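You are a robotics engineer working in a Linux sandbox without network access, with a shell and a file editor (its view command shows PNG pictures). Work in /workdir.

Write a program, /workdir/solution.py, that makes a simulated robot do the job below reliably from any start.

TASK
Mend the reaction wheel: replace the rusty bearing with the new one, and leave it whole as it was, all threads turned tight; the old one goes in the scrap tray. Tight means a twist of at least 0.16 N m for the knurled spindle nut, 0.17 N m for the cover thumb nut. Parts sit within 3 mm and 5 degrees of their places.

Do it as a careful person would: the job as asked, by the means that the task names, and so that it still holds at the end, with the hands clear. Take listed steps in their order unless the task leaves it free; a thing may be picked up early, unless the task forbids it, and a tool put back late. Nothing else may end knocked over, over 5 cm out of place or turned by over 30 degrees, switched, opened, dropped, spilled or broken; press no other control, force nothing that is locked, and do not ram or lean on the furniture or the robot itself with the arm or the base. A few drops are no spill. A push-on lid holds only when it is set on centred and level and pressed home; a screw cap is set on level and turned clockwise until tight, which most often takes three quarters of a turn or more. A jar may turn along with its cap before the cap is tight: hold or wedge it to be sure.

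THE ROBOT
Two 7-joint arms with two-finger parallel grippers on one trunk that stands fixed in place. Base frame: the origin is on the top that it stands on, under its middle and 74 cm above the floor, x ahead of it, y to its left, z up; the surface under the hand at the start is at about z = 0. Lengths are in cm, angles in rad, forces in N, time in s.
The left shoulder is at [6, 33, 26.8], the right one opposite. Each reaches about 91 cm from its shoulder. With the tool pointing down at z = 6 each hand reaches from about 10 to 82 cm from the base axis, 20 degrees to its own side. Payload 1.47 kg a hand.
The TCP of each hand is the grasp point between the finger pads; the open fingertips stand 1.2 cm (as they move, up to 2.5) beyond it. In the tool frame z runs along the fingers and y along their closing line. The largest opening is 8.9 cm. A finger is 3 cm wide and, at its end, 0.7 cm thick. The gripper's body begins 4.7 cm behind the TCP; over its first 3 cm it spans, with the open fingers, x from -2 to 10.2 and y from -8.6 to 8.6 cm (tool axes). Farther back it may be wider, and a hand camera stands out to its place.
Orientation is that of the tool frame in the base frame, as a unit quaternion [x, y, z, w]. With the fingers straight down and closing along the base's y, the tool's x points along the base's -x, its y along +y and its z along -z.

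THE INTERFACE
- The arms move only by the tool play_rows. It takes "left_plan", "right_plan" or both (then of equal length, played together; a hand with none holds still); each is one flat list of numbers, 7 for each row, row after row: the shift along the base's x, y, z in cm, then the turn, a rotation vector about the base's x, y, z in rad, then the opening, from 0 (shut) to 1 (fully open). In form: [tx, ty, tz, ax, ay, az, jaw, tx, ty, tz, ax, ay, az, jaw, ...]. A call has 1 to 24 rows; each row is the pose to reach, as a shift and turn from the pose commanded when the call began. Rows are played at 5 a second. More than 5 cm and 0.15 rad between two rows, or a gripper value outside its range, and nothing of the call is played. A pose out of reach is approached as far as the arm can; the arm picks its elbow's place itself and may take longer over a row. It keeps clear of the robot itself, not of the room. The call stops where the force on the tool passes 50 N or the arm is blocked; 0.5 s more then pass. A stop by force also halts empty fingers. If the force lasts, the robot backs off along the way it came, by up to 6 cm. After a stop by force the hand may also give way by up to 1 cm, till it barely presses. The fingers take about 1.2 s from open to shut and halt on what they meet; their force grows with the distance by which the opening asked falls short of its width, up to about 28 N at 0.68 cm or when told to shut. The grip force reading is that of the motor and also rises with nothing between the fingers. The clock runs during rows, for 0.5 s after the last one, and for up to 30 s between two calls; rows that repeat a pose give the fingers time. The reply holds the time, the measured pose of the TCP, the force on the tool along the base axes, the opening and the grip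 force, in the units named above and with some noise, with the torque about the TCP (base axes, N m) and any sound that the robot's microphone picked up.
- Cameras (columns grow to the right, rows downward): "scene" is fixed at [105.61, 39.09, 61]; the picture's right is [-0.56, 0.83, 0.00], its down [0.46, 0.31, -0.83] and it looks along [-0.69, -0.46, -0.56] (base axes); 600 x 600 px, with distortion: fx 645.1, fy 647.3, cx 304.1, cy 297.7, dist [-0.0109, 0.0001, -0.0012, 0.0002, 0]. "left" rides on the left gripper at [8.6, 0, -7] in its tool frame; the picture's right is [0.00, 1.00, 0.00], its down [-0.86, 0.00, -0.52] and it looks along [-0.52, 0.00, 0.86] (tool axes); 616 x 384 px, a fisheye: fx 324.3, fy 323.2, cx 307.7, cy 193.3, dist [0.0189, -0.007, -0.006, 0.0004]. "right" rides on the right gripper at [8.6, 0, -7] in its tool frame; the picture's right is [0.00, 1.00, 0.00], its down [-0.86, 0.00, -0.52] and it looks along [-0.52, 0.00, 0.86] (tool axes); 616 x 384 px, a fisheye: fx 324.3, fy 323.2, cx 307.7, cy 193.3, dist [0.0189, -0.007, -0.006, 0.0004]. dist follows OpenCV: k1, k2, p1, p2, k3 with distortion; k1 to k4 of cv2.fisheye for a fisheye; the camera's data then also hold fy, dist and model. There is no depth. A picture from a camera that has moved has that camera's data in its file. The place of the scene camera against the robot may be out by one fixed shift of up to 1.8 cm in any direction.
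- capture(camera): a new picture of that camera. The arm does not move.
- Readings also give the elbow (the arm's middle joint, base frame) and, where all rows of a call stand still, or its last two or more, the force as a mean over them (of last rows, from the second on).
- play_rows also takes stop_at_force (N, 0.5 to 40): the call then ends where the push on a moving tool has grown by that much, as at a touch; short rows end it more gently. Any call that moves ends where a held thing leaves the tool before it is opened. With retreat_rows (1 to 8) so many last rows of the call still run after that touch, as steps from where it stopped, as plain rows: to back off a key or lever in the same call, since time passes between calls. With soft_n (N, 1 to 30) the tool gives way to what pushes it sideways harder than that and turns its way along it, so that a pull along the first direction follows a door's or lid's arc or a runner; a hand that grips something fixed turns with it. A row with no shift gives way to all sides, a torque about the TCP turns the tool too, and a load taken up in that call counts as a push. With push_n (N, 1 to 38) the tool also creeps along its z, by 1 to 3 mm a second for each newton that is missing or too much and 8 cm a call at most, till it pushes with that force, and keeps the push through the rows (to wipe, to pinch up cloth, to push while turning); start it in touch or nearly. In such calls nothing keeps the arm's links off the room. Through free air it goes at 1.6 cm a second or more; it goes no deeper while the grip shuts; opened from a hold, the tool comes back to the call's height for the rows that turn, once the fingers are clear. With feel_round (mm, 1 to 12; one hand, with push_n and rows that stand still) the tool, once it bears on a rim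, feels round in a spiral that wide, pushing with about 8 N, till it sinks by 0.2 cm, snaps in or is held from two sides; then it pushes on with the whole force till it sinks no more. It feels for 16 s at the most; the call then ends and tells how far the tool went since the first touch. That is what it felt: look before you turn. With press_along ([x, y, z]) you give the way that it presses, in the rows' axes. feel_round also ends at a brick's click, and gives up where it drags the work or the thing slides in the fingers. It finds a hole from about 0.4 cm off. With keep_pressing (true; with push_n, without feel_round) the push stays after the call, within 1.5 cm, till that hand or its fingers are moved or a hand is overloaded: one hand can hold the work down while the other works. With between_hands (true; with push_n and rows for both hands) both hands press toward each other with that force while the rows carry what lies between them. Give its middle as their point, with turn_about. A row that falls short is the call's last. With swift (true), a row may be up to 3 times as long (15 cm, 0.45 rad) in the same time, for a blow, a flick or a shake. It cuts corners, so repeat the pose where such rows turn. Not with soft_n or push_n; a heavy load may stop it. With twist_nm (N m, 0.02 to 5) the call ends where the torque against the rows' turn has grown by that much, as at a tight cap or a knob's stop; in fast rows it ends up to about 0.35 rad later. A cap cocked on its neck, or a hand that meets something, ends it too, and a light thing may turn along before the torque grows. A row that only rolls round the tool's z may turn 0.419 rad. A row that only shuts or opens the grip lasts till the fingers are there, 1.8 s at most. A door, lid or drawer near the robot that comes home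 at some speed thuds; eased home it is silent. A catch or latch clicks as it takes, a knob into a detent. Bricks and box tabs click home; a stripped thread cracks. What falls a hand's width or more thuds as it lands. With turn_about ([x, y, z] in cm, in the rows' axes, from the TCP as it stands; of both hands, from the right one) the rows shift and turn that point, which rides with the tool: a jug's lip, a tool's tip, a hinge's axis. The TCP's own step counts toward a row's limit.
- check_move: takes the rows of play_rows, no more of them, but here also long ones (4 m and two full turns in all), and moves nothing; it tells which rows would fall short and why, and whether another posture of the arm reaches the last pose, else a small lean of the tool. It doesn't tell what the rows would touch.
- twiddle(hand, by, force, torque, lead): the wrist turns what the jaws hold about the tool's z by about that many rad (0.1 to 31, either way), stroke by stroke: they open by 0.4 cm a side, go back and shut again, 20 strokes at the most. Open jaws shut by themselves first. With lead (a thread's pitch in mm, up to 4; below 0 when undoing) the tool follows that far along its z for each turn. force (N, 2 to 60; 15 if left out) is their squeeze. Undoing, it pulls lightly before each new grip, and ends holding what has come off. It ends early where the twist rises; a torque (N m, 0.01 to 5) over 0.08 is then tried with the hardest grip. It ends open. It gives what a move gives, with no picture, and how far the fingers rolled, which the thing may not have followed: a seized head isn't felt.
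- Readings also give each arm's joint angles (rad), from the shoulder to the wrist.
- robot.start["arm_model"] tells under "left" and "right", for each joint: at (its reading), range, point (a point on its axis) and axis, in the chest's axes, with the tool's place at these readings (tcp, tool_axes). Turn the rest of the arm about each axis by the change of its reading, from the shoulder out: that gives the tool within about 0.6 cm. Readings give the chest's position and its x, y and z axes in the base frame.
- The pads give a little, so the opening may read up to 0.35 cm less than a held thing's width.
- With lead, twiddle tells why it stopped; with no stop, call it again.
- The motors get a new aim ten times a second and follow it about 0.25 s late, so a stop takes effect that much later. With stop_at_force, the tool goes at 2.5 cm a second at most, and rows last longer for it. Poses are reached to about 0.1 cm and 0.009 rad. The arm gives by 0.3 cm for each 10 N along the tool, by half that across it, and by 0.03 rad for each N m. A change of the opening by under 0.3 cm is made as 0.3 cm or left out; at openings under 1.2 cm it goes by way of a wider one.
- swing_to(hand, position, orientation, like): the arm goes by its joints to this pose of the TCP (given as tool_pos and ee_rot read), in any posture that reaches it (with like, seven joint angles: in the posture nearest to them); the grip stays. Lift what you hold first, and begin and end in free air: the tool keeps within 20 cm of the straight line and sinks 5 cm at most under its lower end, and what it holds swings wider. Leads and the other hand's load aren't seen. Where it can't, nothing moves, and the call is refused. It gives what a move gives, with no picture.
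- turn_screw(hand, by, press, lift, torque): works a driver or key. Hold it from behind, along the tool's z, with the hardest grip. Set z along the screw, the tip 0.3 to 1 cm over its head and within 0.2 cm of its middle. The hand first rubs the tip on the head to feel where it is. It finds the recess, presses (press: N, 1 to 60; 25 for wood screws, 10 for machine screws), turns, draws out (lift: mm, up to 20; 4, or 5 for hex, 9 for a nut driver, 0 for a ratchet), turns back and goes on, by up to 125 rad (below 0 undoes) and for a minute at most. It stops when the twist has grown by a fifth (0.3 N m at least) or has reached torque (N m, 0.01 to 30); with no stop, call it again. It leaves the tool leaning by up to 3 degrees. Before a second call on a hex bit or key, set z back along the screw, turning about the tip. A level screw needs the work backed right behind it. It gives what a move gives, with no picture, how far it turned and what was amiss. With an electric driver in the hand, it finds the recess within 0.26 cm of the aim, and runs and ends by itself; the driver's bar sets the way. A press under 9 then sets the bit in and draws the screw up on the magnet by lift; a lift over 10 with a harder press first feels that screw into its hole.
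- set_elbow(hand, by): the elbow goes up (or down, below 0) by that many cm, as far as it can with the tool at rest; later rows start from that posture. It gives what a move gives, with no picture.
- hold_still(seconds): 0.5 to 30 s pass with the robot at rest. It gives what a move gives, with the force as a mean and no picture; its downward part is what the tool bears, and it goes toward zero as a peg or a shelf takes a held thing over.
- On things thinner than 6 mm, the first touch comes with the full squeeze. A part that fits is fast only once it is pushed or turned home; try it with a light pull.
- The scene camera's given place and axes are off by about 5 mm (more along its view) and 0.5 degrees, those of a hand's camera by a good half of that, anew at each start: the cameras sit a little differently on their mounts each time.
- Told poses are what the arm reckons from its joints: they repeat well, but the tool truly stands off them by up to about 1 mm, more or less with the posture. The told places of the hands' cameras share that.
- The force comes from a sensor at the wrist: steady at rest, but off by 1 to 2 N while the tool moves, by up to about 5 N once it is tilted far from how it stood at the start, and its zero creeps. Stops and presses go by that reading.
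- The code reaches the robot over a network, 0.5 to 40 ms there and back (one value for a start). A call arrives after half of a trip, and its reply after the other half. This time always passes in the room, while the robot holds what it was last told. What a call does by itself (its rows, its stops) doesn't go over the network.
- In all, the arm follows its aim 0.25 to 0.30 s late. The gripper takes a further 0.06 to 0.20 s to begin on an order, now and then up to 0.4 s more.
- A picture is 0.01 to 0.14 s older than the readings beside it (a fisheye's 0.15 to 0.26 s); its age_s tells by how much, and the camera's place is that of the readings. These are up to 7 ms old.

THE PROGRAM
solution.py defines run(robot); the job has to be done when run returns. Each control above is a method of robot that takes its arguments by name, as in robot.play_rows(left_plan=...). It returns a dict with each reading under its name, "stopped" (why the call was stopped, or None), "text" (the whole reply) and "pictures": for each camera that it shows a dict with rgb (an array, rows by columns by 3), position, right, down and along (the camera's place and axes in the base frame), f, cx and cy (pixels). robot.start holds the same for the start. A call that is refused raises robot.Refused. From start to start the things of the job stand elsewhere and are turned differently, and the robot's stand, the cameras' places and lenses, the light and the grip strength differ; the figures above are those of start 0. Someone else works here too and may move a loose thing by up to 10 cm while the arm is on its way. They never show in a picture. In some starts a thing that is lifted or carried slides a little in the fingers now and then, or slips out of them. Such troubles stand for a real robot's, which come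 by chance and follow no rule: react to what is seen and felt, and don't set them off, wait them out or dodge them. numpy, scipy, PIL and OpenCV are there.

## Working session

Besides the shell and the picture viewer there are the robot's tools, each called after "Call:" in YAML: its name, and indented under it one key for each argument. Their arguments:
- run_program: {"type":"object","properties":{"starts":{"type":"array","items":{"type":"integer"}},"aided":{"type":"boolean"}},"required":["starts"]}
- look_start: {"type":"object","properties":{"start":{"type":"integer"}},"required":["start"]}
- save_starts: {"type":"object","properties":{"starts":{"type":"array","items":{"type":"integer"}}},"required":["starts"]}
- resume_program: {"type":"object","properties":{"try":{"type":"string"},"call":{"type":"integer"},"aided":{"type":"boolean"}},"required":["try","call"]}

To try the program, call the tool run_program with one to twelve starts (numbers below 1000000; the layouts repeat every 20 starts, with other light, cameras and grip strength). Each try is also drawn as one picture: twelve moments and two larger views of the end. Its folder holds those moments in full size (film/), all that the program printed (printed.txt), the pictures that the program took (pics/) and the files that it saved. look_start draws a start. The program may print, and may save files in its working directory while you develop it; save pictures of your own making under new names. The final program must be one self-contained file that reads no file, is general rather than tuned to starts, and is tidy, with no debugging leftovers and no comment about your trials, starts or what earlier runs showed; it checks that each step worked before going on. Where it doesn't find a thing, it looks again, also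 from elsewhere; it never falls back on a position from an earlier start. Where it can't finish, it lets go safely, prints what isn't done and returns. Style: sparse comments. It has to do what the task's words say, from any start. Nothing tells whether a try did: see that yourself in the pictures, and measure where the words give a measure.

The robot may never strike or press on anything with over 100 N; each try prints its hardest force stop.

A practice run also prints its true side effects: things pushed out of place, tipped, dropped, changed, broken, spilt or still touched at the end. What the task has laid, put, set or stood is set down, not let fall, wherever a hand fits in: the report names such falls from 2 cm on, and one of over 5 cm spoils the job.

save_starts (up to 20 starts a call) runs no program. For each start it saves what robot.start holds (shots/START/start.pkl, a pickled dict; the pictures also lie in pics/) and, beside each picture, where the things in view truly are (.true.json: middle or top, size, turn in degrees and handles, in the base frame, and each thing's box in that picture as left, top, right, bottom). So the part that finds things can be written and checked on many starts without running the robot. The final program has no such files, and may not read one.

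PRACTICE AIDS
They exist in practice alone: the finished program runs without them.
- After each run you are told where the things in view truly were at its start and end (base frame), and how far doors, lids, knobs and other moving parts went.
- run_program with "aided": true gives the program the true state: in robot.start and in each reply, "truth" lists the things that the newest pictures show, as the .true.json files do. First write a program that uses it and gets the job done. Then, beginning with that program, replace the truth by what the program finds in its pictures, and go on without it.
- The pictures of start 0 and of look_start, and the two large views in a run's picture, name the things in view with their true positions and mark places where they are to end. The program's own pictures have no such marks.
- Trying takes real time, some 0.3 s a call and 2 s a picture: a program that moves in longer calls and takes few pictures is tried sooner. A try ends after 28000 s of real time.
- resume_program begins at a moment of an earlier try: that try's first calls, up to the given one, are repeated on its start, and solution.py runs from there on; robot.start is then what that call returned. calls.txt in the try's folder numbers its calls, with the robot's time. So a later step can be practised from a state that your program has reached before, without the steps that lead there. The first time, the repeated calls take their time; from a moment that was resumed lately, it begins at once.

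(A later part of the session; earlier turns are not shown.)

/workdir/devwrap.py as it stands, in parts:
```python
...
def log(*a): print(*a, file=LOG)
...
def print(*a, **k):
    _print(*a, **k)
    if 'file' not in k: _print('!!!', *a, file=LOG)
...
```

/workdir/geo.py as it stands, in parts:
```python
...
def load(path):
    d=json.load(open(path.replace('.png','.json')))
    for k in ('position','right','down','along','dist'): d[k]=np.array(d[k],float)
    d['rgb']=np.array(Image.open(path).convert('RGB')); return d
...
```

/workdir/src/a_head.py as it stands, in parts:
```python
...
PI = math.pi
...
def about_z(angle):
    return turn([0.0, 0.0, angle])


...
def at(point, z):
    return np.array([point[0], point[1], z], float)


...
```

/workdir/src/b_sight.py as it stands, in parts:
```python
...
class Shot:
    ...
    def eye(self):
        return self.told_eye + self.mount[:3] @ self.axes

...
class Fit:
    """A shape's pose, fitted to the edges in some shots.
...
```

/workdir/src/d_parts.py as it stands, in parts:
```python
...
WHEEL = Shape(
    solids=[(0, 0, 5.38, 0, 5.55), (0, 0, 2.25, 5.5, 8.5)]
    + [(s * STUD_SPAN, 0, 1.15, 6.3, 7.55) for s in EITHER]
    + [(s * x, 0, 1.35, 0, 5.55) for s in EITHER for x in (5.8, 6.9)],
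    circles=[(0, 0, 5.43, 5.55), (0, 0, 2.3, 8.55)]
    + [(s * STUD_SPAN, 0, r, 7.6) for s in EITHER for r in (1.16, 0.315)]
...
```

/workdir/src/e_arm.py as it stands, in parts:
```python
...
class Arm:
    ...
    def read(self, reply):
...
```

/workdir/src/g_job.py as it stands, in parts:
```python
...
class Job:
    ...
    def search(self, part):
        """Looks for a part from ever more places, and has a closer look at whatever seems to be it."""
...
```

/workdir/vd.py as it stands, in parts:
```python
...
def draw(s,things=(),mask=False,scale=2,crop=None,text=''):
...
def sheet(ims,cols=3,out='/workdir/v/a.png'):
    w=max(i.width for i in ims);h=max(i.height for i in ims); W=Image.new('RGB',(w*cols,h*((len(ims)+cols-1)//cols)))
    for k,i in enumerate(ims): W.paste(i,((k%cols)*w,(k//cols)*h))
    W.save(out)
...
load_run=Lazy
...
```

```bash
cd /workdir; sed -n 266,345p runs/052_start421/log.txt | cut -c1-230 | grep -v "roll_back"; cat > t46.py <<'E'
import re,glob,numpy as np
rows=[]
for f in sorted(glob.glob('runs/0[345]*_start*/log.txt')):
    T=open(f).read()
    F=[np.hypot(float(m[1]),float(m[2])) for m in re.finditer(r'held_down<.* F\[(\S+) (\S+) (\S+)\]',T)]
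    if len(F)>15: rows.append((round(np.median(F),1),round(max(F),1),f.split('/')[1],T.count('does not catch'),T.count('feel_for_hole<start'),T.count('feel_for_hole<slide')))
for r in sorted(rows): print(*r,end=' | ')
E
python3 t46.py
```

```text
=== STEP put_on spindle nut call 303 real 492 cpu 24
306 538 l travel<pick_up<hold_well<put_o 11  [42.82 41.21 9.59] h0.22 l0.002 F[-0.1 -0.7 -0.5] T[0.13 -0.07 0.00] w4.65 j-0.02 e56   
307 540 l set_opening<open_hand<pick_up< 1  [42.82 41.21 9.58] h0.22 l0.002 F[-0.4 -0.9 -0.1] T[0.12 -0.08 0.00] w7.03 j-0.02 e56   
308 541 l pause<pick_up<hold_well<put_on hold  [42.82 41.21 9.59] h0.22 l0.002 F[-0.4 -0.9 -0.1] T[0.12 -0.07 0.00] w7.03 j-0.02 e56   
   sight spindle nut shot 34 span 1.5 at [42.82 41.22 -0.00] yaw 0.0 sup 0.60 n 63 err [0.22 0.02 -0.05] yaw -122.0 tilt 0
310 542 l set_opening<open_hand<pick_up< 1  [42.82 41.20 9.58] h0.22 l0.002 F[-0.4 -0.8 -0.1] T[0.14 -0.08 0.01] w4.95 j-0.02 e56   
311 543 l settle<come_down<pick_up<hold_ 3  [42.83 41.18 5.41] h0.22 l0.002 F[-0.4 -0.9 -0.2] T[0.14 -0.07 0.00] w4.95 j0.01 e55   
312 545 l feel_to<come_down<pick_up<hold 7 stop_=7 [42.88 41.25 2.58] h0.22 l0.002 F[-0.2 -0.8 0.1] T[0.11 -0.04 0.00] w4.95 j0.03 e55   
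313 547 l close_on<pick_up<hold_well<put 2  [42.86 41.24 2.58] h0.22 l0.002 F[-0.3 -0.7 -0.0] T[0.12 -0.05 0.00] w2.67 j0.03 e55   
314 548 l lift<pick_up<hold_well<put_on 2  [42.87 41.23 6.00] h0.22 l0.002 F[-0.1 -0.8 -0.6] T[0.13 -0.03 0.00] w2.67 j0.00 e56   
317 551 l travel<over_thread<start_threa 14  [29.69 20.73 12.80] h-0.48 l0.004 F[-0.2 -0.7 -0.6] T[0.10 -0.04 0.00] w2.67 j-0.23 e53   
320 557 l start_thread<screw_on<put_on 24  [29.66 20.72 12.87] h2.25 l0.004 F[-0.3 -0.6 -0.8] T[0.08 -0.04 0.00] w2.67 j2.13 e47   
321 558 l pause<check_load<confirm_load< hold  [29.66 20.72 12.87] h2.25 l0.004 F[-0.2 -0.6 -0.7] T[0.09 -0.03 0.00] w2.67 j2.13 e47   
   held spindle nut offset [-0.05 0.00 2.58] err [-0.21 -0.00 0.04] yaw -6.0 tilt 1
   check_load True shot 35 [-0.05 0.00 2.58] lean 0.000 err [-0.21 -0.00 0.04] yaw -6.0 tilt 1
323 559 l settle<start_thread<screw_on<p 3  [29.71 20.75 10.39] h2.25 l0.006 F[0.6 0.0 2.5] T[0.16 -0.06 0.00] w2.67 j2.12 e48   
324 560 l settle<start_thread<screw_on<p 2  [29.71 20.74 10.39] h2.25 l0.006 F[0.1 0.8 4.9] T[0.16 -0.03 0.00] w2.67 j2.12 e48   
325 561 l settle<start_thread<screw_on<p 2  [29.69 20.71 10.38] h2.25 l0.006 F[1.1 1.4 6.9] T[0.17 -0.06 0.00] w2.67 j2.12 e48   
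326 562 l settle<start_thread<screw_on<p 2  [29.68 20.70 10.38] h2.25 l0.006 F[1.0 1.2 6.9] T[0.17 -0.04 0.00] w2.67 j2.12 e48   
327 563 l settle<start_thread<screw_on<p 2  [29.67 20.68 10.38] h2.26 l0.002 F[1.7 0.7 8.9] T[0.15 -0.05 0.00] w2.67 j2.12 e48   
328 564 l settle<start_thread<screw_on<p 2  [29.67 20.67 10.38] h2.25 l0.002 F[0.4 1.1 11.9] T[0.15 -0.01 -0.01] w2.67 j2.12 e48   
329 565 l feel_to<start_thread<screw_on< 8 stop_=3 [29.61 20.72 10.33] h2.25 l0.003 F[0.3 -1.1 0.7] T[0.13 -0.05 0.01] w2.67 j2.12 e48 STOP stopped in row 3 (left hand): the force on the tool changed   
330 576 l feel_for_hole<start_thread<scr 2 push_=6 feel_=4 [29.33 20.59 10.12] h2.25 l0.012 F[0.1 -0.9 4.9] T[0.11 -0.06 0.00] w2.71 j2.13 e48 STOP stopped in row 2 (left hand): it sank and bears again, or is  {'the left tool went
331 576 l start_thread<screw_on<put_on 1  [29.32 20.51 10.46] h2.25 l0.012 F[-0.4 -0.8 -0.6] T[0.11 -0.08 0.00] w2.71 j2.14 e48   
332 577 l start_thread<screw_on<put_on 1  [29.31 20.53 10.53] h2.25 l0.002 F[-0.5 -0.7 -0.5] T[0.10 -0.08 0.00] w2.71 j2.13 e48   
333 578 l settle<start_thread<screw_on<p 2  [29.43 20.65 10.20] h2.25 l0.006 F[-6.3 -4.0 -0.8] T[0.07 0.07 -0.01] w2.71 j2.12 e48   
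334 579 l settle<start_thread<screw_on<p 2  [29.45 20.66 10.20] h2.25 l0.014 F[-10.5 -6.4 -1.3] T[0.01 0.13 -0.03] w2.71 j2.12 e49   
335 580 l settle<start_thread<screw_on<p 2  [29.43 20.65 10.20] h2.25 l0.004 F[-13.9 -7.3 -0.4] T[-0.04 0.26 -0.03] w2.71 j2.12 e48   
336 581 l settle<start_thread<screw_on<p 2  [29.43 20.65 10.21] h2.25 l0.006 F[-15.6 -8.9 -2.4] T[-0.07 0.31 -0.03] w2.71 j2.13 e48   
337 582 l settle<start_thread<screw_on<p 2  [29.46 20.66 10.21] h2.25 l0.012 F[-20.6 -10.8 -0.3] T[-0.09 0.44 -0.05] w2.71 j2.13 e49   
338 583 l settle<start_thread<screw_on<p 2  [29.44 20.67 10.21] h2.25 l0.006 F[-22.9 -12.2 -1.9] T[-0.12 0.48 -0.06] w2.71 j2.12 e48   
339 584 l feel_to<start_thread<screw_on< 8 stop_=3 [29.42 20.66 10.19] h2.25 l0.008 F[-2.0 -1.7 -0.4] T[0.08 -0.03 0.00] w2.71 j2.12 e48 STOP stopped in row 2 (left hand): the force on the tool changed   
340 592 l feel_for_hole<start_thread<scr 2 push_=6 feel_=4 [29.35 20.68 10.11] h2.25 l0.021 F[-0.1 -1.8 5.0] T[0.13 -0.03 0.01] w2.71 j2.12 e48 STOP stopped in row 2 (left hand): it sank and bears again, or is  {'the left tool wen
341 592 l start_thread<screw_on<put_on 1  [29.31 20.71 10.45] h2.25 l0.022 F[-0.4 -0.9 -0.8] T[0.12 -0.07 0.00] w2.71 j2.12 e48   
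342 593 l start_thread<screw_on<put_on 1  [29.35 20.65 10.48] h2.25 l0.002 F[-0.2 -0.9 -0.6] T[0.13 -0.04 0.00] w2.71 j2.13 e48   
345 599 l travel<put_aside<start_thread< 23  [42.69 41.23 6.14] h0.22 l0.003 F[-0.2 -0.8 -0.7] T[0.12 -0.07 0.00] w2.71 j0.01 e56   
346 600 l pause<check_load<put_aside<sta hold  [42.70 41.23 6.14] h0.22 l0.003 F[-0.4 -0.8 -0.7] T[0.09 -0.08 0.00] w2.71 j0.01 e56   
   held spindle nut offset [-0.05 0.00 2.58] err [0.25 0.01 0.31] yaw -120.0 tilt 1 BAD
   check_load True shot 36 [-0.05 0.00 2.89] lean 0.000 err [0.25 0.01 -0.00] yaw -120.0 tilt 1
348 601 l lay_down<put_aside<start_threa 1  [42.69 41.23 6.14] h0.22 l0.003 F[-0.4 -0.8 -0.7] T[0.10 -0.09 0.00] w2.71 j0.01 e56   
349 603 l feel_to<lay_down<put_aside<sta 6 stop_=5 [42.70 41.22 3.57] h0.22 l0.003 F[-0.3 -0.6 -0.6] T[0.09 -0.05 0.00] w2.71 j0.07 e55   
350 604 l feel_to<lay_down<put_aside<sta 12 stop_=3.5 [42.71 41.23 2.89] h0.22 l0.003 F[-0.5 -0.8 0.1] T[0.11 -0.06 0.00] w2.71 j0.09 e55 STOP stopped in row 6 (left hand): the force on the tool changed   
351 606 l set_opening<let_go<lay_down<pu 1  [42.71 41.23 2.88] h0.22 l0.003 F[-0.3 -0.8 -0.2] T[0.11 -0.05 0.00] w4.32 j0.09 e55   
352 608 l let_go<lay_down<put_aside<star 7  [42.69 41.18 9.91] h0.22 l0.003 F[-0.4 -0.7 -0.1] T[0.08 -0.04 0.00] w4.32 j-0.05 e56   
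353 608 l pause<check_laid<put_aside<sta hold  [42.68 41.17 9.90] h0.22 l0.003 F[-0.2 -0.6 -0.1] T[0.09 -0.02 0.00] w4.32 j-0.05 e56   
   sight spindle nut shot 37 span 2.0 at [42.65 41.30 -0.00] yaw 0.0 sup 0.61 n 63 err [0.25 -0.00 -0.05] yaw -120.0 tilt 0
   laid spindle nut  tilt 0 err [0.25 -0.00 -0.05] yaw -120.0 tilt 0
!!! the spindle nut does not catch its thread
355 609 l back_off 1  [42.69 41.18 9.90] h0.22 l0.003 F[-0.2 -0.6 -0.1] T[0.10 -0.02 0.00] w4.32 j-0.05 e56   
356 612 l feel_to<back_off 8 stop_=14 [42.69 41.17 13.03] h0.22 l0.002 F[-0.4 -0.6 -0.2] T[0.09 -0.08 0.00] w4.32 j-0.08 e56   
359 613 l travel<pick_up<hold_well<put_o 5  [42.63 41.23 9.66] h0.22 l0.003 F[0.0 -0.6 -0.5] T[0.09 -0.06 0.01] w4.32 j-0.05 e56   
360 615 l set_opening<open_hand<pick_up< 1  [42.63 41.23 9.66] h0.22 l0.003 F[-0.3 -0.6 -0.2] T[0.10 -0.07 0.00] w7.03 j-0.05 e56   
361 616 l pause<pick_up<hold_well<put_on hold  [42.63 41.23 9.66] h0.22 l0.003 F[-0.3 -0.6 -0.2] T[0.10 -0.06 0.00] w7.03 j-0.05 e56   
   sight spindle nut shot 38 span 1.5 at [42.63 41.27 -0.00] yaw 0.0 sup 0.63 n 63 err [0.23 -0.03 -0.05] yaw -120.0 tilt 0
363 617 l set_opening<open_hand<pick_up< 1  [42.63 41.23 9.66] h0.22 l0.003 F[-0.3 -0.6 -0.2] T[0.11 -0.04 0.00] w4.92 j-0.05 e56   
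364 618 l settle<come_down<pick_up<hold_ 3  [42.62 41.24 5.46] h0.22 l0.003 F[-0.2 -0.6 -0.2] T[0.09 -0.04 0.00] w4.92 j0.02 e55   
365 620 l feel_to<come_down<pick_up<hold 7 stop_=7 [42.61 41.30 2.69] h0.22 l0.003 F[-0.4 -0.8 -0.1] T[0.11 -0.06 0.00] w4.92 j0.08 e55   
366 622 l close_on<pick_up<hold_well<put 2  [42.59 41.29 2.67] h0.22 l0.003 F[-0.3 -0.8 -0.0] T[0.13 -0.04 0.00] w2.71 j0.08 e55   
367 623 l lift<pick_up<hold_well<put_on 2  [42.61 41.30 6.08] h0.22 l0.003 F[-0.5 -0.8 -1.0] T[0.12 -0.09 -0.01] w2.71 j0.00 e56   
370 627 l travel<over_thread<start_threa 14  [29.64 20.70 12.99] h-0.48 l0.003 F[-0.4 -0.8 -0.7] T[0.12 -0.07 0.00] w2.71 j-0.36 e52   
373 632 l start_thread<screw_on<put_on 24  [29.61 20.70 12.97] h2.38 l0.004 F[-0.2 -0.9 -0.7] T[0.12 -0.06 0.01] w2.71 j2.12 e42   
374 633 l pause<check_load<confirm_load< hold  [29.61 20.69 12.97] h2.38 l0.004 F[-0.3 -0.8 -0.7] T[0.12 -0.04 0.00] w2.71 j2.12 e43   
   held spindle nut offset [0.04 0.00 2.67] err [-0.21 -0.07 0.05] yaw 3.0 tilt 1
   check_load True shot 39 [0.04 0.00 2.67] lean 0.000 err [-0.21 -0.07 0.05] yaw 3.0 tilt 1
376 634 l settle<start_thread<screw_on<p 3  [29.65 20.69 10.33] h2.38 l0.003 F[-0.4 -0.9 -0.6] T[0.13 -0.07 0.00] w2.71 j2.11 e43   
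377 636 l feel_to<start_thread<screw_on< 8 stop_=3 [29.61 20.66 10.14] h2.38 l0.002 F[-0.3 -1.1 0.1] T[0.11 0.00 0.00] w2.71 j2.11 e43 STOP stopped in row 4 (left hand): the force on the tool changed   
378 642 l feel_for_hole<start_thread<scr 2 push_=6 feel_=4 [29.38 20.55 9.91] h2.37 l0.012 F[-1.4 -0.7 5.1] T[0.12 -0.10 0.00] w2.71 j2.10 e44 STOP stopped in row 2 (left hand): it sank and bears again, or is  {'the left tool went
379 643 l start_thread<screw_on<put_on 18 push_=4 twist=0.12 [29.38 20.55 9.90] h2.36 l0.004 F[-0.5 -0.7 -0.1] T[0.08 -0.07 0.01] w2.71 j2.10 e44 STOP stopped in row 3 (left hand): the torque grew by the amount   
380 644 l start_thread<screw_on<put_on 1  [29.37 20.54 10.04] h2.36 l0.004 F[-0.4 -0.9 -0.8] T[0.14 -0.07 0.00] w2.71 j2.09 e44   
381 646 l feel_to<start_thread<screw_on< 7 stop_=5 [29.36 20.58 10.88] h2.36 l0.004 F[-0.2 -0.7 -1.0] T[0.11 -0.04 0.00] w2.71 j2.10 e43   
382 647 l start_thread<screw_on<put_on 1  [29.37 20.53 10.61] h2.36 l0.004 F[-0.2 -0.7 -1.0] T[0.10 -0.03 0.00] w2.71 j2.10 e44   
383 648 l start_thread<screw_on<put_on 1  [29.36 20.54 10.59] h2.37 l0.004 F[-0.2 -0.7 -0.6] T[0.10 -0.04 0.00] w2.71 j2.12 e43   
384 649 l settle<start_thread<screw_on<p 2  [29.73 20.64 10.36] h2.37 l0.004 F[-0.2 -0.8 -1.0] T[0.12 -0.05 0.00] w2.71 j2.11 e44   
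385 650 l settle<start_thread<screw_on<p 2  [29.71 20.64 10.34] h2.38 l0.006 F[-0.4 -0.8 -0.8] T[0.12 -0.06 0.00] w2.71 j2.12 e44   
386 650 l settle<start_thread<screw_on<p 2  [29.60 20.63 10.41] h2.37 l0.004 F[-0.5 -0.7 -0.8] T[0.10 -0.08 0.00] w2.71 j2.11 e44   
387 652 l settle<start_thread<screw_on<p 2  [29.68 20.65 10.38] h2.38 l0.008 F[-0.4 -0.9 -0.6] T[0.13 -0.07 0.01] w2.71 j2.12 e44   
388 652 l settle<start_thread<screw_on<p 2  [29.68 20.68 10.36] h2.37 l0.006 F[-0.3 -0.7 -0.6] T[0.10 -0.06 0.00] w2.71 j2.11 e44   
389 653 l settle<start_thread<screw_on<p 2  [29.67 20.67 10.34] h2.38 l0.006 F[-0.3 -0.9 -0.6] T[0.14 -0.06 0.00] w2.71 j2.12 e44   
390 655 l feel_to<start_thread<screw_on< 8 stop_=3 [29.72 20.68 10.14] h2.38 l0.006 F[-0.6 -0.6 0.3] T[0.12 -0.07 0.01] w2.71 j2.12 e44 STOP stopped in row 4 (left hand): the force on the tool changed   
391 662 l feel_for_hole<start_thread<scr 2 push_=6 feel_=4 [29.37 20.53 9.92] h2.37 l0.018 F[-1.1 -1.0 5.1] T[0.12 -0.05 0.00] w2.71 j2.11 e44 STOP stopped in row 2 (left hand): it sank and bears again, or is  {'the left tool went
1.6 4.4 041_start322 0 0 0 | 1.7 4.5 039_start306 0 0 0 | 2.2 3.4 036_start202 0 3 1 | 2.6 4.3 039_start313 0 0 0 | 2.7 3.8 039_start305 0 0 0 | 2.8 4.0 041_start320 0 0 1 | 2.8 5.3 039_start303 0 0 0 | 2.9 3.7 040_start305 0 0 0 | 3.0 5.4 041_start332 0 0 0 | 3.0 6.0 037_start307 0 0 0 | 3.1 4.3 040_start300 0 0 0 | 3.1 4.3 046_start341 0 0 0 | 3.2 4.0 037_start312 0 2 1 | 3.2 7.0 040_start313 0 0 0 | 3.2 7.1 037_start308 0 0 0 | 3.3 4.4 046_start349 0 0 0 | 3.3 4.7 037_start313 0 0 2 | 3.3 5.5 039_start302 0 0 0 | 3.3 5.7 039_start312 0 0 0 | 3.3 6.0 037_start306 0 1 0 | 3.4 5.3 041_start325 0 0 0 | 3.4 5.4 046_start355 0 0 0 | 3.5 6.1 041_start321 0 1 0 | 3.7 4.7 039_start300 0 0 0 | 3.7 6.4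 041_start338 0 0 0 | 3.8 4.9 046_start356 0 0 0 | 3.8 5.5 046_start350 0 0 1 | 3.9 4.6 046_start340 0 0 0 | 3.9 5.0 040_start301 0 0 0 | 3.9 5.6 039_start301 0 0 0 | 4.0 5.0 041_start333 0 1 1 | 4.0 5.2 046_start344 0 0 1 | 4.1 6.9 052_start407 0 2 2 | 4.2 5.9 040_start302 0 0 0 | 4.3 5.9 040_start306 0 0 0 | 4.3 6.7 036_start204 0 0 2 | 4.4 8.6 037_start317 0 0 0 | 4.5 5.6 037_start301 0 0 1 | 4.5 6.3 040_start303 0 0 0 | 4.5 7.4 037_start302 0 1 0 | 4.5 7.8 041_start323 0 2 1 | 4.6 8.0 046_start342 0 0 0 | 4.7 7.6 039_start307 0 0 0 | 4.8 6.4 041_start324 0 0 1 | 4.9 6.2 037_start303 0 2 1 | 4.9 7.2 046_start345 0 0 0 | 4.9 7.7 041_start337 0 0 0 | 5.2 9.6 046_start347 0 0 0 | 5.4 7.1 046_start346 0 0 0 | 5.5 7.3 037_start304 0 0 1 | 5.5 7.3 046_start343 0 0 1 | 5.7 7.4 040_start304 0 0 0 | 5.8 7.9 039_start317 0 0 0 | 6.1 7.5 039_start308 0 0 0 | 6.3 7.9 039_start304 0 0 0 | 6.3 9.2 052_start410 0 2 3 | 6.8 11.8 041_start327 0 0 1 | 7.6 12.0 052_start421 1 6 2 | 
```

```bash
cd /workdir; cat devwrap.py | head -120; sed -n 1,38p runs/052_start421/log.txt | grep -v "pause<\|play" | cut -c1-200; tail -20 vd.py
```

```text
# ---------------- development harness ----------------
import sys, time, pickle, traceback, os
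np.set_printoptions(precision=2, suppress=True, linewidth=200)
LOG = open('log.txt', 'w', buffering=1)
def log(*a): print(*a, file=LOG)
def f2(v, n=2): return '[' + ' '.join('%.*f' % (n, x) for x in v) + ']'
JOB = [None]; SHOTS = []; TRUTH = [None]
TNAME = {'thumb nut': 'thumb nut', 'spindle nut': 'spindle nut', 'cover': 'wheel cover', 'flywheel': 'flywheel', 'new bearing': 'new bearing', 'rusty bearing': 'rusty'}
def true_of(part, near):
    c = [t for t in TRUTH[0] or [] if TNAME[part.name] in t['name'] and 'centre' in t]
    if not c: return None
    t = min(c, key=lambda t: norm(np.array(t['centre']) - near))
    return np.array(t['centre']) - part.height / 2 * UP, t['yaw'], t['tilt']
def versus(part, place):
    t = true_of(part, place)
    return 'truth -' if t is None else 'err %s yaw %s tilt %s%s' % (f2(place - t[0]), t[1], t[2], ' BAD' if norm(place - t[0]) > 0.35 else '')
class Proxy:
    def __init__(s, robot):
        s._r, s.start, s.Refused, s.n, s.t0, s.seen = robot, robot.start, robot.Refused, 0, time.time(), set()
    def __getattr__(s, name):
        def call(**kw):
            s.n += 1
            who = '<'.join(f.name for f in traceback.extract_stack()[-2::-1] if not f.name.startswith('_') and f.name not in ('play', 'go', 'hold', 'rest', 'look', 'run', 'real_run', '_run_code', '_run_module', '_run_module_code', 'run_path', 'main', 'play_together', 'persist', '<module>', 'inner', '<genexpr>', '<listcomp>'))[:30]
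            try: o = getattr(s._r, name)(**kw)
            except s.Refused as e:
                log(s.n, name, who, 'REFUSED', str(e)[:300]); raise
            if name == 'check_move':
                if 'fall short' in o['text']: log(s.n, 'check', who, o['text'][:260].replace('\n', ' '))
                return o
            hands = [h for h in ('left', 'right') if h + '_plan' in kw or h == kw.get('hand') or name == 'hold_still' and h == JOB[0].arm.name]
            opts = {k: v for k, v in kw.items() if not k.endswith('_plan') and k not in ('camera', 'hand', 'seconds')}
            for h in hands:
                R = Rotation.from_quat(o[h + '_ee_rot']).as_matrix()
                log(s.n, '%.0f' % o['time_s'], h[0], who, len(kw.get(h + '_plan', ())) // 7 or name[:4], ' '.join('%s=%s' % (k[:5], v) for k, v in opts.items()), f2(o[h + '_tool_pos']), 'h%.2f' % bearing_of(R[:, 0]),
                    'l%.3f' % math.acos(min(1, -R[2, 2])), 'F' + f2(o.get(h + '_mean force', o[h + '_wrist_force']), 1), 'T' + f2(o[h + '_wrist_torque']), 'w%.2f' % o[h + '_grip_width'],
                    'j%.2f' % o[h + '_joint angles'][6], 'e%d' % o[h + '_elbow'][2], 'STOP ' + o['stopped'][:60] if o['stopped'] else '', 'REACH' if 'out of reach' in o['text'] else '',
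                    {k: str(v)[:160] for k, v in o.items() if not k.startswith(('left', 'right', 'chest', 'stop')) and k not in ('time_s', 'truth', 'pictures', 'text')} or '')
            kind = (name, tuple(sorted(opts)), (o['stopped'] or '')[:25])
            if kind not in s.seen and name != 'capture':
                s.seen.add(kind); open('texts.txt', 'a').write('== %d %s\n%s\n' % (s.n, kind, o['text']))
            if name == 'capture':
                TRUTH[0] = o.get('truth'); h = kw['camera']; job = JOB[0]
                if h != 'scene':
                    arm = job.arms[h == 'right']; place, axes = arm.place, arm.axes
                    SHOTS.append(dict(n=s.n, k=len(SHOTS), who=who, hand=h, place=place, axes=axes, width=arm.width, mount=arm.mount.copy(), truth=TRUTH[0],
                                      load=arm.load and (arm.load.part.name, arm.load.offset.copy(), arm.load.axes.copy()),
                                      parts=[(p.name, None if p.place is None else p.place.copy(), p.axes.copy(), p.seated) for p in job.room.parts],
                                      eye=np.array(o['pictures'][h]['position'])))
                    pickle.dump(SHOTS, open('shots.pkl', 'wb'))
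                    if arm.load and TRUTH[0]: log('   held', arm.load.part.name, 'offset', f2(arm.load.offset), versus(arm.load.part, place + axes @ arm.load.offset))
            return o
        return call
def spy(cls, name, after=None, before=None):
    real = getattr(cls, name)
    def inner(self, *a, **k):
        if before: before(self, *a, **k)
        out = real(self, *a, **k)
        if after: after(self, out, *a, **k)
        return out
    setattr(cls, name, inner)
spy(Job, '__init__', lambda s, out, *a: JOB.__setitem__(0, s))
spy(Job, 'sight', lambda s, fit, part, shots, near, span, *a, **k: log('   sight', part.name, 'shot', len(SHOTS) - 1, 'span', span, *(('at', f2(fit.place), 'yaw %.1f sup %.2f n %d' % (math.degrees(fit.yaw), fit.support, fit.count), versus(part, fit.place)) if fit else ('NONE', versus(part, np.array(near, float))))))
spy(Job, 'sight_fallen', lambda s, fit, part, shots, near, span: log('   fallen', part.name, 'shot', len(SHOTS) - 1, 'n', len(shots), 'span', span, *(('at', f2(part.centre), 'tilt %.0f sup %.2f' % (math.degrees(part.tilt), fit.support), versus(part, part.centre - part.height / 2 * UP)) if fit else ('NONE', versus(part, np.array(near, float))))))
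spy(Job, 'check_laid', lambda s, out, part: log('   laid', part.name, 'LOST' * (part in s.lost), 'tilt %.0f' % math.degrees(part.tilt), versus(part, part.centre - part.height / 2 * UP)))
spy(Job, 'check_load', lambda s, ok: log('   check_load', ok, 'shot', len(SHOTS) - 1, f2(s.arm.load.offset), 'lean %.3f' % s.arm.load.lean, versus(s.arm.load.part, s.arm.place + s.arm.axes @ s.arm.load.offset)))
spy(Job, 'check_seat', lambda s, out, part: log('   seat ok', part.name, versus(part, part.seat)))
spy(Job, 'calibrate', lambda s, out, *a: log('   calibrated', s.arm.name, f2(s.arm.mount, 3), 'wheel', f2(s.room.wheel), '%.1f' % math.degrees(s.room.wheel_yaw), versus(s.cover, s.cover.seat)))
spy(Job, 'survey', lambda s, out: log('   survey tray', s.room.tray, 'new', s.new.place, 'leaflet', s.room.leaflet and (s.room.leaflet.foot, s.room.leaflet.back), 'merits', [round(s.merit(a), 2) for a in s.arms]))
def _save(s, step, part):
    log('=== STEP', step.__name__, part.name, 'call', s.robot.n, 'real %.0f cpu %.0f' % (time.time() - s.robot.t0, time.process_time()))
    r = s.robot; s.robot = None
    for a in s.arms: a.robot = None
    try: pickle.dump(_plain(s), open('state_%d.pkl' % r.n, 'wb'))
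    except Exception as e: log('no pickle', repr(e))
    s.robot = r
    for a in s.arms: a.robot = r
import io
class _P(pickle.Pickler):
    def persistent_id(self, o): return o.__name__ if isinstance(o, type) and globals().get(o.__name__) is o and o.__module__ == __name__ else None
    def reducer_override(self, o):
        if type(o).__module__ == __name__ and not isinstance(o, type) and not callable(o): return (object.__new__, (type(o),), o.__dict__)
        return NotImplemented
class _U(pickle.Unpickler):
    def persistent_load(self, name): return globals()[name]
def _plain(o):
    b = io.BytesIO(); _P(b).dump(o); return b.getvalue()
def load_state(path): return _U(io.BytesIO(pickle.load(open(path, 'rb')))).load()
spy(Job, 'persist', None, _save)
_print = print
def print(*a, **k):
    _print(*a, **k)
    if 'file' not in k: _print('!!!', *a, file=LOG)
real_run = run
def run(robot):
    p = Proxy(robot)
    try: real_run(p)
    except Exception:
        log(traceback.format_exc()); _print(traceback.format_exc()[-300:])
    log('END calls', p.n, 'real %.0f cpu %.0f' % (time.time() - p.t0, time.process_time()))
1 1 l sweep<survey 2  [40.73 51.63 36.00] h3.14 l0.004 F[-0.3 0.0 0.1] T[-0.01 -0.04 -0.01] w8.88 j2.55 e56   
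1 1 r sweep<survey 2  [46.23 1.52 35.95] h3.14 l0.000 F[0.0 0.0 -0.2] T[0.00 0.00 0.01] w8.88 j-2.41 e54   
2 4 l sweep<survey 10  [32.74 24.72 36.01] h2.00 l0.002 F[0.1 0.1 -0.2] T[-0.02 0.01 0.00] w8.88 j1.93 e51   
2 4 r sweep<survey 10  [32.69 -24.68 36.03] h2.60 l0.006 F[0.0 -0.1 0.1] T[0.03 0.01 0.00] w8.88 j-2.29 e53   
7 7 l sweep<survey 5  [32.78 24.68 36.01] h0.47 l0.004 F[0.2 0.0 0.1] T[0.00 0.02 0.00] w8.88 j0.64 e52   
7 7 r sweep<survey 5  [32.75 -24.70 35.99] h1.07 l0.004 F[0.1 -0.2 0.3] T[0.03 0.01 -0.01] w8.88 j-0.96 e52   
12 11 l sweep<survey 5  [32.76 24.66 36.01] h-1.08 l0.004 F[-0.1 0.1 0.1] T[-0.01 -0.02 0.00] w8.88 j-0.70 e53   
12 11 r sweep<survey 5  [32.74 -24.67 36.05] h-0.47 l0.003 F[0.0 -0.4 0.0] T[0.07 0.00 0.01] w8.88 j0.33 e50   
17 15 l sweep<survey 5  [32.79 24.67 36.03] h-2.60 l0.004 F[0.0 0.0 -0.1] T[-0.01 -0.01 0.00] w8.88 j-2.02 e52   
17 15 r sweep<survey 5  [32.72 -24.72 36.02] h-2.01 l0.004 F[0.1 -0.2 0.3] T[0.03 0.02 0.00] w8.88 j1.56 e45   
22 24 r survey 10  [28.93 -52.37 38.00] h-0.69 l0.006 F[0.1 -0.2 0.2] T[0.03 0.03 -0.01] w8.88 j-0.08 e54   
24 26 l travel<views_over<survey 6  [29.46 20.74 34.05] h-2.68 l0.003 F[0.1 -0.1 -0.4] T[0.00 0.01 0.00] w8.88 j-1.97 e51   
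28 29 l travel<views_over<survey 7  [29.52 20.74 33.99] h-1.23 l0.003 F[-0.0 -0.1 -0.1] T[-0.02 0.01 0.00] w8.88 j-0.75 e52   
32 32 l travel<views_over<survey 7  [29.49 20.69 34.05] h0.27 l0.004 F[0.1 0.1 -0.2] T[-0.01 0.00 0.00] w8.88 j0.52 e51   
36 35 l travel<views_over<survey 7  [29.50 20.72 33.99] h1.72 l0.004 F[-0.1 -0.1 -0.3] T[0.02 0.03 -0.01] w8.88 j1.71 e48   
40 41 l travel<views_over<calibrate<su 10  [29.50 20.81 12.53] h1.72 l0.002 F[0.6 -0.2 -0.6] T[-0.04 -0.01 -0.01] w8.88 j1.68 e49   
44 44 l travel<views_over<calibrate<su 8  [29.56 20.80 15.96] h0.27 l0.000 F[-0.0 0.2 0.0] T[-0.03 0.00 -0.01] w8.88 j0.44 e51   
48 48 l travel<views_over<calibrate<su 9  [29.50 20.85 12.51] h-1.23 l0.000 F[0.5 0.0 -0.4] T[-0.02 -0.01 0.00] w8.88 j-0.84 e54   
52 51 l travel<views_over<calibrate<su 8  [29.56 20.82 16.01] h-2.68 l0.003 F[-0.2 0.3 -0.4] T[-0.02 -0.01 -0.01] w8.88 j-2.11 e53   
   calibrated left [-0.207 -0.188 0.047 0.004 0.006 0.004] wheel [29.65 20.69 0.00] -135.5 err [0.05 0.09 -0.05] yaw -135.0 tilt 0
   survey tray [14.45 -3.71  0.  ] new [54.15 34.69  0.  ] leaflet (array([45.07, 16.43,  0.  ]), np.float64(-0.6710335719191258)) merits [np.float64(13.16), np.float64(11.2)]
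=== STEP put_aside thumb nut call 54 real 69 cpu 13
        files=sorted(glob.glob(f'/workdir/runs/{d}/pics/*t.png'),key=lambda f:int(f.split('/')[-1].split('_')[0])); files=[f for f in files if not f.split('/')[-1].startswith('000_')]
        eyes=np.array([json.load(open(f.replace('.png','.json')))['position'] for f in files]); free=np.ones(len(files),bool)
        for m in M:
            k=np.flatnonzero(free&(np.abs(eyes-m['eye']).max(1)<1e-6)) if len(files) else []
            s.files.append(files[k[0]] if len(k) else None); free[k[:1]]=False
    def __len__(s): return len(s.M)
    def __getitem__(s,i):
        if isinstance(i,slice): return [s[j] for j in range(*i.indices(len(s)))]
        f,m=s.files[i],s.M[i]
        if f is None: return None
        p=json.load(open(f.replace('.png','.json'))); p['rgb']=np.array(Image.open(f).convert('RGB'))
        mount=next((q['mount'] for q in s.M[::-1] if q['hand']==m['hand']))
        o=Shot(p,m['place'],m['axes'],m['width'],mount); o.path=f; o.meta=m; return o
load_run=Lazy
KIND={c.name:c for c in (ThumbNut,SpindleNut,Cover,Flywheel,NewBearing,OldBearing)}
TNAME = {'thumb nut': 'thumb nut', 'spindle nut': 'spindle nut', 'cover': 'wheel cover', 'flywheel': 'flywheel', 'new bearing': 'new bearing', 'rusty bearing': 'rusty'}
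def true_parts(s):
    for t in s.meta['truth'] or []:
        for k,n in TNAME.items():
            if n in t['name'] and 'centre' in t: yield KIND[k],np.array([*t['centre'][:2],t['foot_top_z'][0]]),about_z(math.radians(t['yaw'])),t
```

```bash
cd /workdir; cat > t47.py <<'E'
# calibration benchmark: collect for each dev run the calibration shots and some later sightings with truth
from vd import *
import re
out={}
for d in sorted(glob.glob('runs/0[345]*_start*/shots.pkl')):
    name=d.split('/')[1]
    log=open(d.replace('shots.pkl','log.txt')).read()
    m=re.search(r'calibrated (\w+) \[(.*?)\] wheel \[(.*?)\] (\S+) err \[(.*?)\]',log)
    if not m: continue
    M=pickle.load(open(d,'rb'))
    errs=[]
    for k in re.finditer(r'sight (thumb nut|spindle nut|new bearing|flywheel) shot (\d+) span (1.5|2.0) at .*? err \[(.*?)\] yaw \S+ tilt 0\n',log):
        s=M[int(k[2])]
        if s['hand']!=m[1]: continue
        e=np.array(k[4].split(),float); errs.append(e@s['axes'])
    if len(errs)>3:
        out[name]=dict(hand=m[1],mount=np.array(m[2].split(),float),werr=np.array(m[5].split(),float),e=np.median(errs,0),n=len(errs))
for n,o in sorted(out.items(),key=lambda x:abs(x[1]['e'][0])): print(n,o['hand'][0],o['n'],'sight',o['e'][:2].round(2),'wheel',o['werr'][:2],'mount',o['mount'])
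E
python3 t47.py
```

```text
041_start321 l 18 sight [-0.    0.01] wheel [-0.05 -0.01] mount [ 0.015 -0.261  0.432 -0.001  0.     0.   ]
040_start305 l 9 sight [-0.    0.05] wheel [-0.03 -0.07] mount [-0.173  0.008  0.223 -0.002 -0.001  0.   ]
037_start301 l 14 sight [-0.    0.04] wheel [-0.02 -0.02] mount [-0.031 -0.223 -0.462 -0.008  0.001  0.001]
046_start356 l 5 sight [0.01 0.09] wheel [-0.06 -0.09] mount [-0.097 -0.163 -0.337 -0.011 -0.002 -0.001]
037_start313 l 15 sight [0.01 0.01] wheel [-0.01 -0.04] mount [-0.204  0.004  0.691 -0.002 -0.     0.   ]
039_start305 l 13 sight [-0.01  0.02] wheel [-0.04 -0.07] mount [-0.181  0.064  0.256 -0.001 -0.     0.001]
037_start317 l 15 sight [-0.01 -0.07] wheel [-0.12  0.09] mount [-0.021 -0.226 -0.297  0.003  0.004  0.003]
046_start346 l 15 sight [-0.01 -0.03] wheel [-0.05  0.01] mount [ 0.014 -0.07   0.1   -0.003  0.003  0.001]
046_start350 l 7 sight [-0.01  0.06] wheel [ 0.01 -0.09] mount [-0.005 -0.061 -0.201 -0.001  0.002  0.001]
041_start320 l 10 sight [0.01 0.05] wheel [ 0.02 -0.01] mount [ 0.125 -0.27  -0.281 -0.003  0.007  0.006]
040_start313 l 14 sight [-0.01  0.01] wheel [-0.01 -0.04] mount [-0.216  0.018  0.744 -0.001  0.     0.001]
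046_start342 r 16 sight [-0.02  0.04] wheel [ 0.02 -0.04] mount [-0.116  0.02   0.13  -0.003  0.003  0.002]
039_start304 l 15 sight [ 0.02 -0.09] wheel [0.02 0.05] mount [ 0.083 -0.123  0.164  0.005  0.004  0.003]
040_start306 l 19 sight [0.02 0.03] wheel [ 0.   -0.06] mount [ 0.172  0.092  0.01   0.     0.    -0.   ]
040_start301 l 10 sight [-0.02  0.06] wheel [-0.01 -0.02] mount [-0.033 -0.214 -0.485 -0.008  0.001  0.001]
039_start313 l 10 sight [-0.02  0.01] wheel [-0.02 -0.05] mount [-0.216  0.014  0.709 -0.001  0.     0.001]
039_start301 l 14 sight [0.02 0.01] wheel [-0.02 -0.02] mount [-0.046 -0.228 -0.501 -0.008  0.002  0.001]
041_start324 l 13 sight [-0.02 -0.04] wheel [-0.06  0.02] mount [-0.096 -0.197 -0.888 -0.005  0.001  0.001]
039_start306 l 11 sight [0.02 0.04] wheel [-0.   -0.06] mount [0.164 0.094 0.005 0.001 0.    0.   ]
046_start349 l 12 sight [ 0.03 -0.01] wheel [ 0.03 -0.02] mount [ 0.274 -0.054 -0.224 -0.003  0.002 -0.003]
037_start312 l 12 sight [0.03 0.08] wheel [ 0.01 -0.06] mount [-0.191  0.256 -0.067 -0.004  0.002  0.001]
041_start337 l 15 sight [ 0.03 -0.07] wheel [-0.01  0.11] mount [-0.056  0.01  -0.104 -0.008  0.002  0.001]
039_start307 r 16 sight [ 0.03 -0.01] wheel [0.06 0.11] mount [0.219 0.192 0.139 0.002 0.003 0.001]
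039_start303 r 13 sight [0.03 0.11] wheel [ 0.14 -0.06] mount [ 0.275 -0.222  0.016 -0.003 -0.    -0.001]
037_start306 l 12 sight [0.03 0.06] wheel [-0.   -0.06] mount [ 0.15   0.074 -0.001 -0.     0.001  0.   ]
052_start410 l 9 sight [-0.03  0.01] wheel [-0.14 -0.16] mount [-0.244 -0.07  -0.102 -0.    -0.001 -0.   ]
041_start323 r 12 sight [-0.03 -0.08] wheel [-0.12  0.  ] mount [ 0.455 -0.031 -0.612 -0.004  0.002 -0.   ]
041_start327 r 14 sight [-0.03  0.02] wheel [-0.02 -0.09] mount [-0.125  0.071 -0.843 -0.003  0.002  0.001]
037_start303 r 12 sight [0.04 0.1 ] wheel [ 0.14 -0.05] mount [ 0.265 -0.234  0.031 -0.004  0.    -0.001]
036_start204 l 9 sight [-0.04  0.07] wheel [-0.09 -0.1 ] mount [-0.068  0.232  0.911 -0.    -0.002 -0.   ]
037_start307 r 7 sight [-0.04 -0.09] wheel [0.05 0.1 ] mount [0.211 0.233 0.135 0.003 0.003 0.   ]
046_start344 l 10 sight [-0.04  0.05] wheel [-0.07 -0.08] mount [ 0.228 -0.16   0.018 -0.01   0.004  0.002]
040_start304 l 10 sight [ 0.05 -0.06] wheel [0.01 0.04] mount [ 0.107 -0.14   0.124  0.004  0.004  0.003]
046_start355 l 4 sight [ 0.05 -0.02] wheel [-0.02  0.  ] mount [-0.058  0.052 -0.144 -0.001 -0.004 -0.002]
041_start333 l 11 sight [0.05 0.04] wheel [ 0.03 -0.1 ] mount [-0.227 -0.31   0.107 -0.002  0.005  0.004]
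040_start303 r 14 sight [0.05 0.08] wheel [ 0.14 -0.05] mount [ 0.281 -0.237  0.016 -0.004 -0.    -0.001]
041_start332 l 4 sight [-0.05 -0.01] wheel [-0.01  0.02] mount [-0.186  0.171  0.283 -0.01  -0.     0.001]
041_start338 l 11 sight [-0.06 -0.03] wheel [-0.06  0.03] mount [ 0.05  -0.071  0.429 -0.002  0.001  0.002]
039_start312 l 5 sight [0.06 0.03] wheel [ 0.   -0.06] mount [-0.189  0.244 -0.062 -0.004  0.002  0.002]
037_start304 l 15 sight [ 0.06 -0.08] wheel [0.   0.05] mount [ 0.089 -0.156  0.126  0.003  0.004  0.002]
037_start302 r 14 sight [-0.06  0.09] wheel [-0.04 -0.16] mount [ 0.237 -0.093  0.1   -0.001 -0.    -0.002]
036_start202 r 10 sight [ 0.06 -0.04] wheel [0.03 0.1 ] mount [-0.102 -0.092 -0.452 -0.003 -0.001  0.   ]
046_start343 r 18 sight [-0.06  0.03] wheel [-0.02 -0.12] mount [ 0.358 -0.12   0.21  -0.007  0.004  0.001]
039_start317 l 8 sight [-0.06 -0.03] wheel [-0.12  0.08] mount [-0.007 -0.183 -0.276  0.004  0.003  0.002]
039_start300 l 8 sight [ 0.07 -0.13] wheel [0.16 0.13] mount [ 0.21  -0.083  0.231 -0.007  0.001 -0.001]
052_start407 r 9 sight [ 0.08 -0.02] wheel [0.03 0.1 ] mount [ 0.181 -0.202 -0.013  0.002  0.002  0.   ]
041_start325 l 8 sight [0.08 0.06] wheel [ 0.04 -0.06] mount [-0.118  0.17  -0.077  0.001 -0.002 -0.   ]
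039_start308 l 7 sight [-0.08 -0.15] wheel [-0.05  0.17] mount [ 0.046  0.032  0.067 -0.003 -0.001  0.007]
046_start340 l 16 sight [-0.08  0.03] wheel [-0.09  0.04] mount [-0.326  0.191  0.039  0.001  0.     0.002]
040_start300 l 9 sight [ 0.09 -0.13] wheel [0.16 0.13] mount [ 0.223 -0.072  0.248 -0.007  0.    -0.001]
039_start302 r 7 sight [-0.09  0.2 ] wheel [-0.03 -0.16] mount [ 0.239 -0.09   0.125 -0.    -0.    -0.001]
040_start302 r 19 sight [-0.1   0.11] wheel [-0.04 -0.16] mount [ 0.239 -0.089  0.1   -0.001 -0.    -0.001]
052_start421 l 11 sight [0.2  0.03] wheel [0.05 0.09] mount [-0.207 -0.188  0.047  0.004  0.006  0.004]
```

```bash
cd /workdir; cat > t48.py <<'E'
from vd import *
name=sys.argv[1]
R=load_run(name)
idx=[m['k'] for m in R.M if 'views_over' in m['who'] and m['k']<20 and ('calib' in m['who'] or 'survey' in m['who'])]
print(idx)
S=[R[i] for i in idx]; mount0=S[0].mount.copy(); M=np.zeros(6)
for s in S: s.mount=M
W=np.array([29.6,20.6,0]); 
f=Fit(S[:4],WHEEL,W,about_z(-0.75*PI),[1,1,.5,0,0,.1],(8,6,4,3,2)); print(f.place,f.yaw,f.support)
L=[1,1,.01,0,0,.1]+[.3]*3+[.005]*3
g=Fit(S,WHEEL,at(f.place,0),about_z(f.yaw),L,(12,9,6,4,3,2,1.5)); print(g.place,g.yaw,g.support,g.mount)
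M[:]=g.mount
for k in range(3):
    g=Fit(S,WHEEL,at(g.place,0),about_z(g.yaw),L,(4,3,2,1.5)); print(g.place,g.yaw,g.support,g.mount); M[:]=g.mount
for s in S:
    h=Fit([s],WHEEL,g.place,g.axes,[.3,.3,.3,0,0,.02],(4,3,2,1.5)); print(s.eye.round(1),'sup %.2f'%h.support,h.count,(h.place-g.place)@s.tool_axes,(h.place-g.place))
sheet([draw(s,[(WHEEL,g.place,g.axes)],scale=2,crop=600) for s in S[4:]],2)
E
python3 t48.py 052_start421
```

```text
[8, 9, 10, 11, 12, 13, 14, 15]
[29.546 20.824  0.684] -2.363503263261781 0.4502180814743042
[29.647 20.685  0.   ] -2.364465510772328 0.4596637189388275 [-0.207 -0.188  0.046  0.004  0.006  0.004]
[29.647 20.686 -0.   ] -2.364775703940448 0.4624788761138916 [-0.224 -0.181  0.05   0.004  0.007  0.005]
[29.647 20.686 -0.   ] -2.3647698870239284 0.4616285562515259 [-0.226 -0.181  0.05   0.004  0.007  0.005]
[29.647 20.686 -0.   ] -2.364816455919195 0.462863951921463 [-0.226 -0.181  0.05   0.004  0.007  0.005]
[21.8 16.7 41. ] sup 0.60 485 [-0.003  0.175  0.005] [-0.075  0.158 -0.006]
[32.7 12.6 40.9] sup 0.61 467 [-0.001 -0.002  0.02 ] [ 0.002  0.002 -0.02 ]
[37.9 23.3 41. ] sup 0.67 474 [ 0.024 -0.076  0.048] [ 0.003  0.08  -0.048]
[28.1 29.4 40.9] sup 0.68 468 [ 0.134 -0.129  0.181] [-0.147  0.115 -0.18 ]
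[28.  29.4 19.5] sup 0.64 407 [-0.127 -0.16   0.055] [-0.14  -0.149 -0.055]
[38.  23.4 22.9] sup 0.67 425 [-0.004  0.01  -0.011] [-0.001 -0.011  0.011]
[32.7 12.7 19.4] sup 0.55 382 [0.02  0.029 0.124] [-0.02  -0.029 -0.124]
[21.9 16.7 23. ] sup 0.56 448 [ 0.009  0.019 -0.017] [-0.017  0.013  0.017]
```

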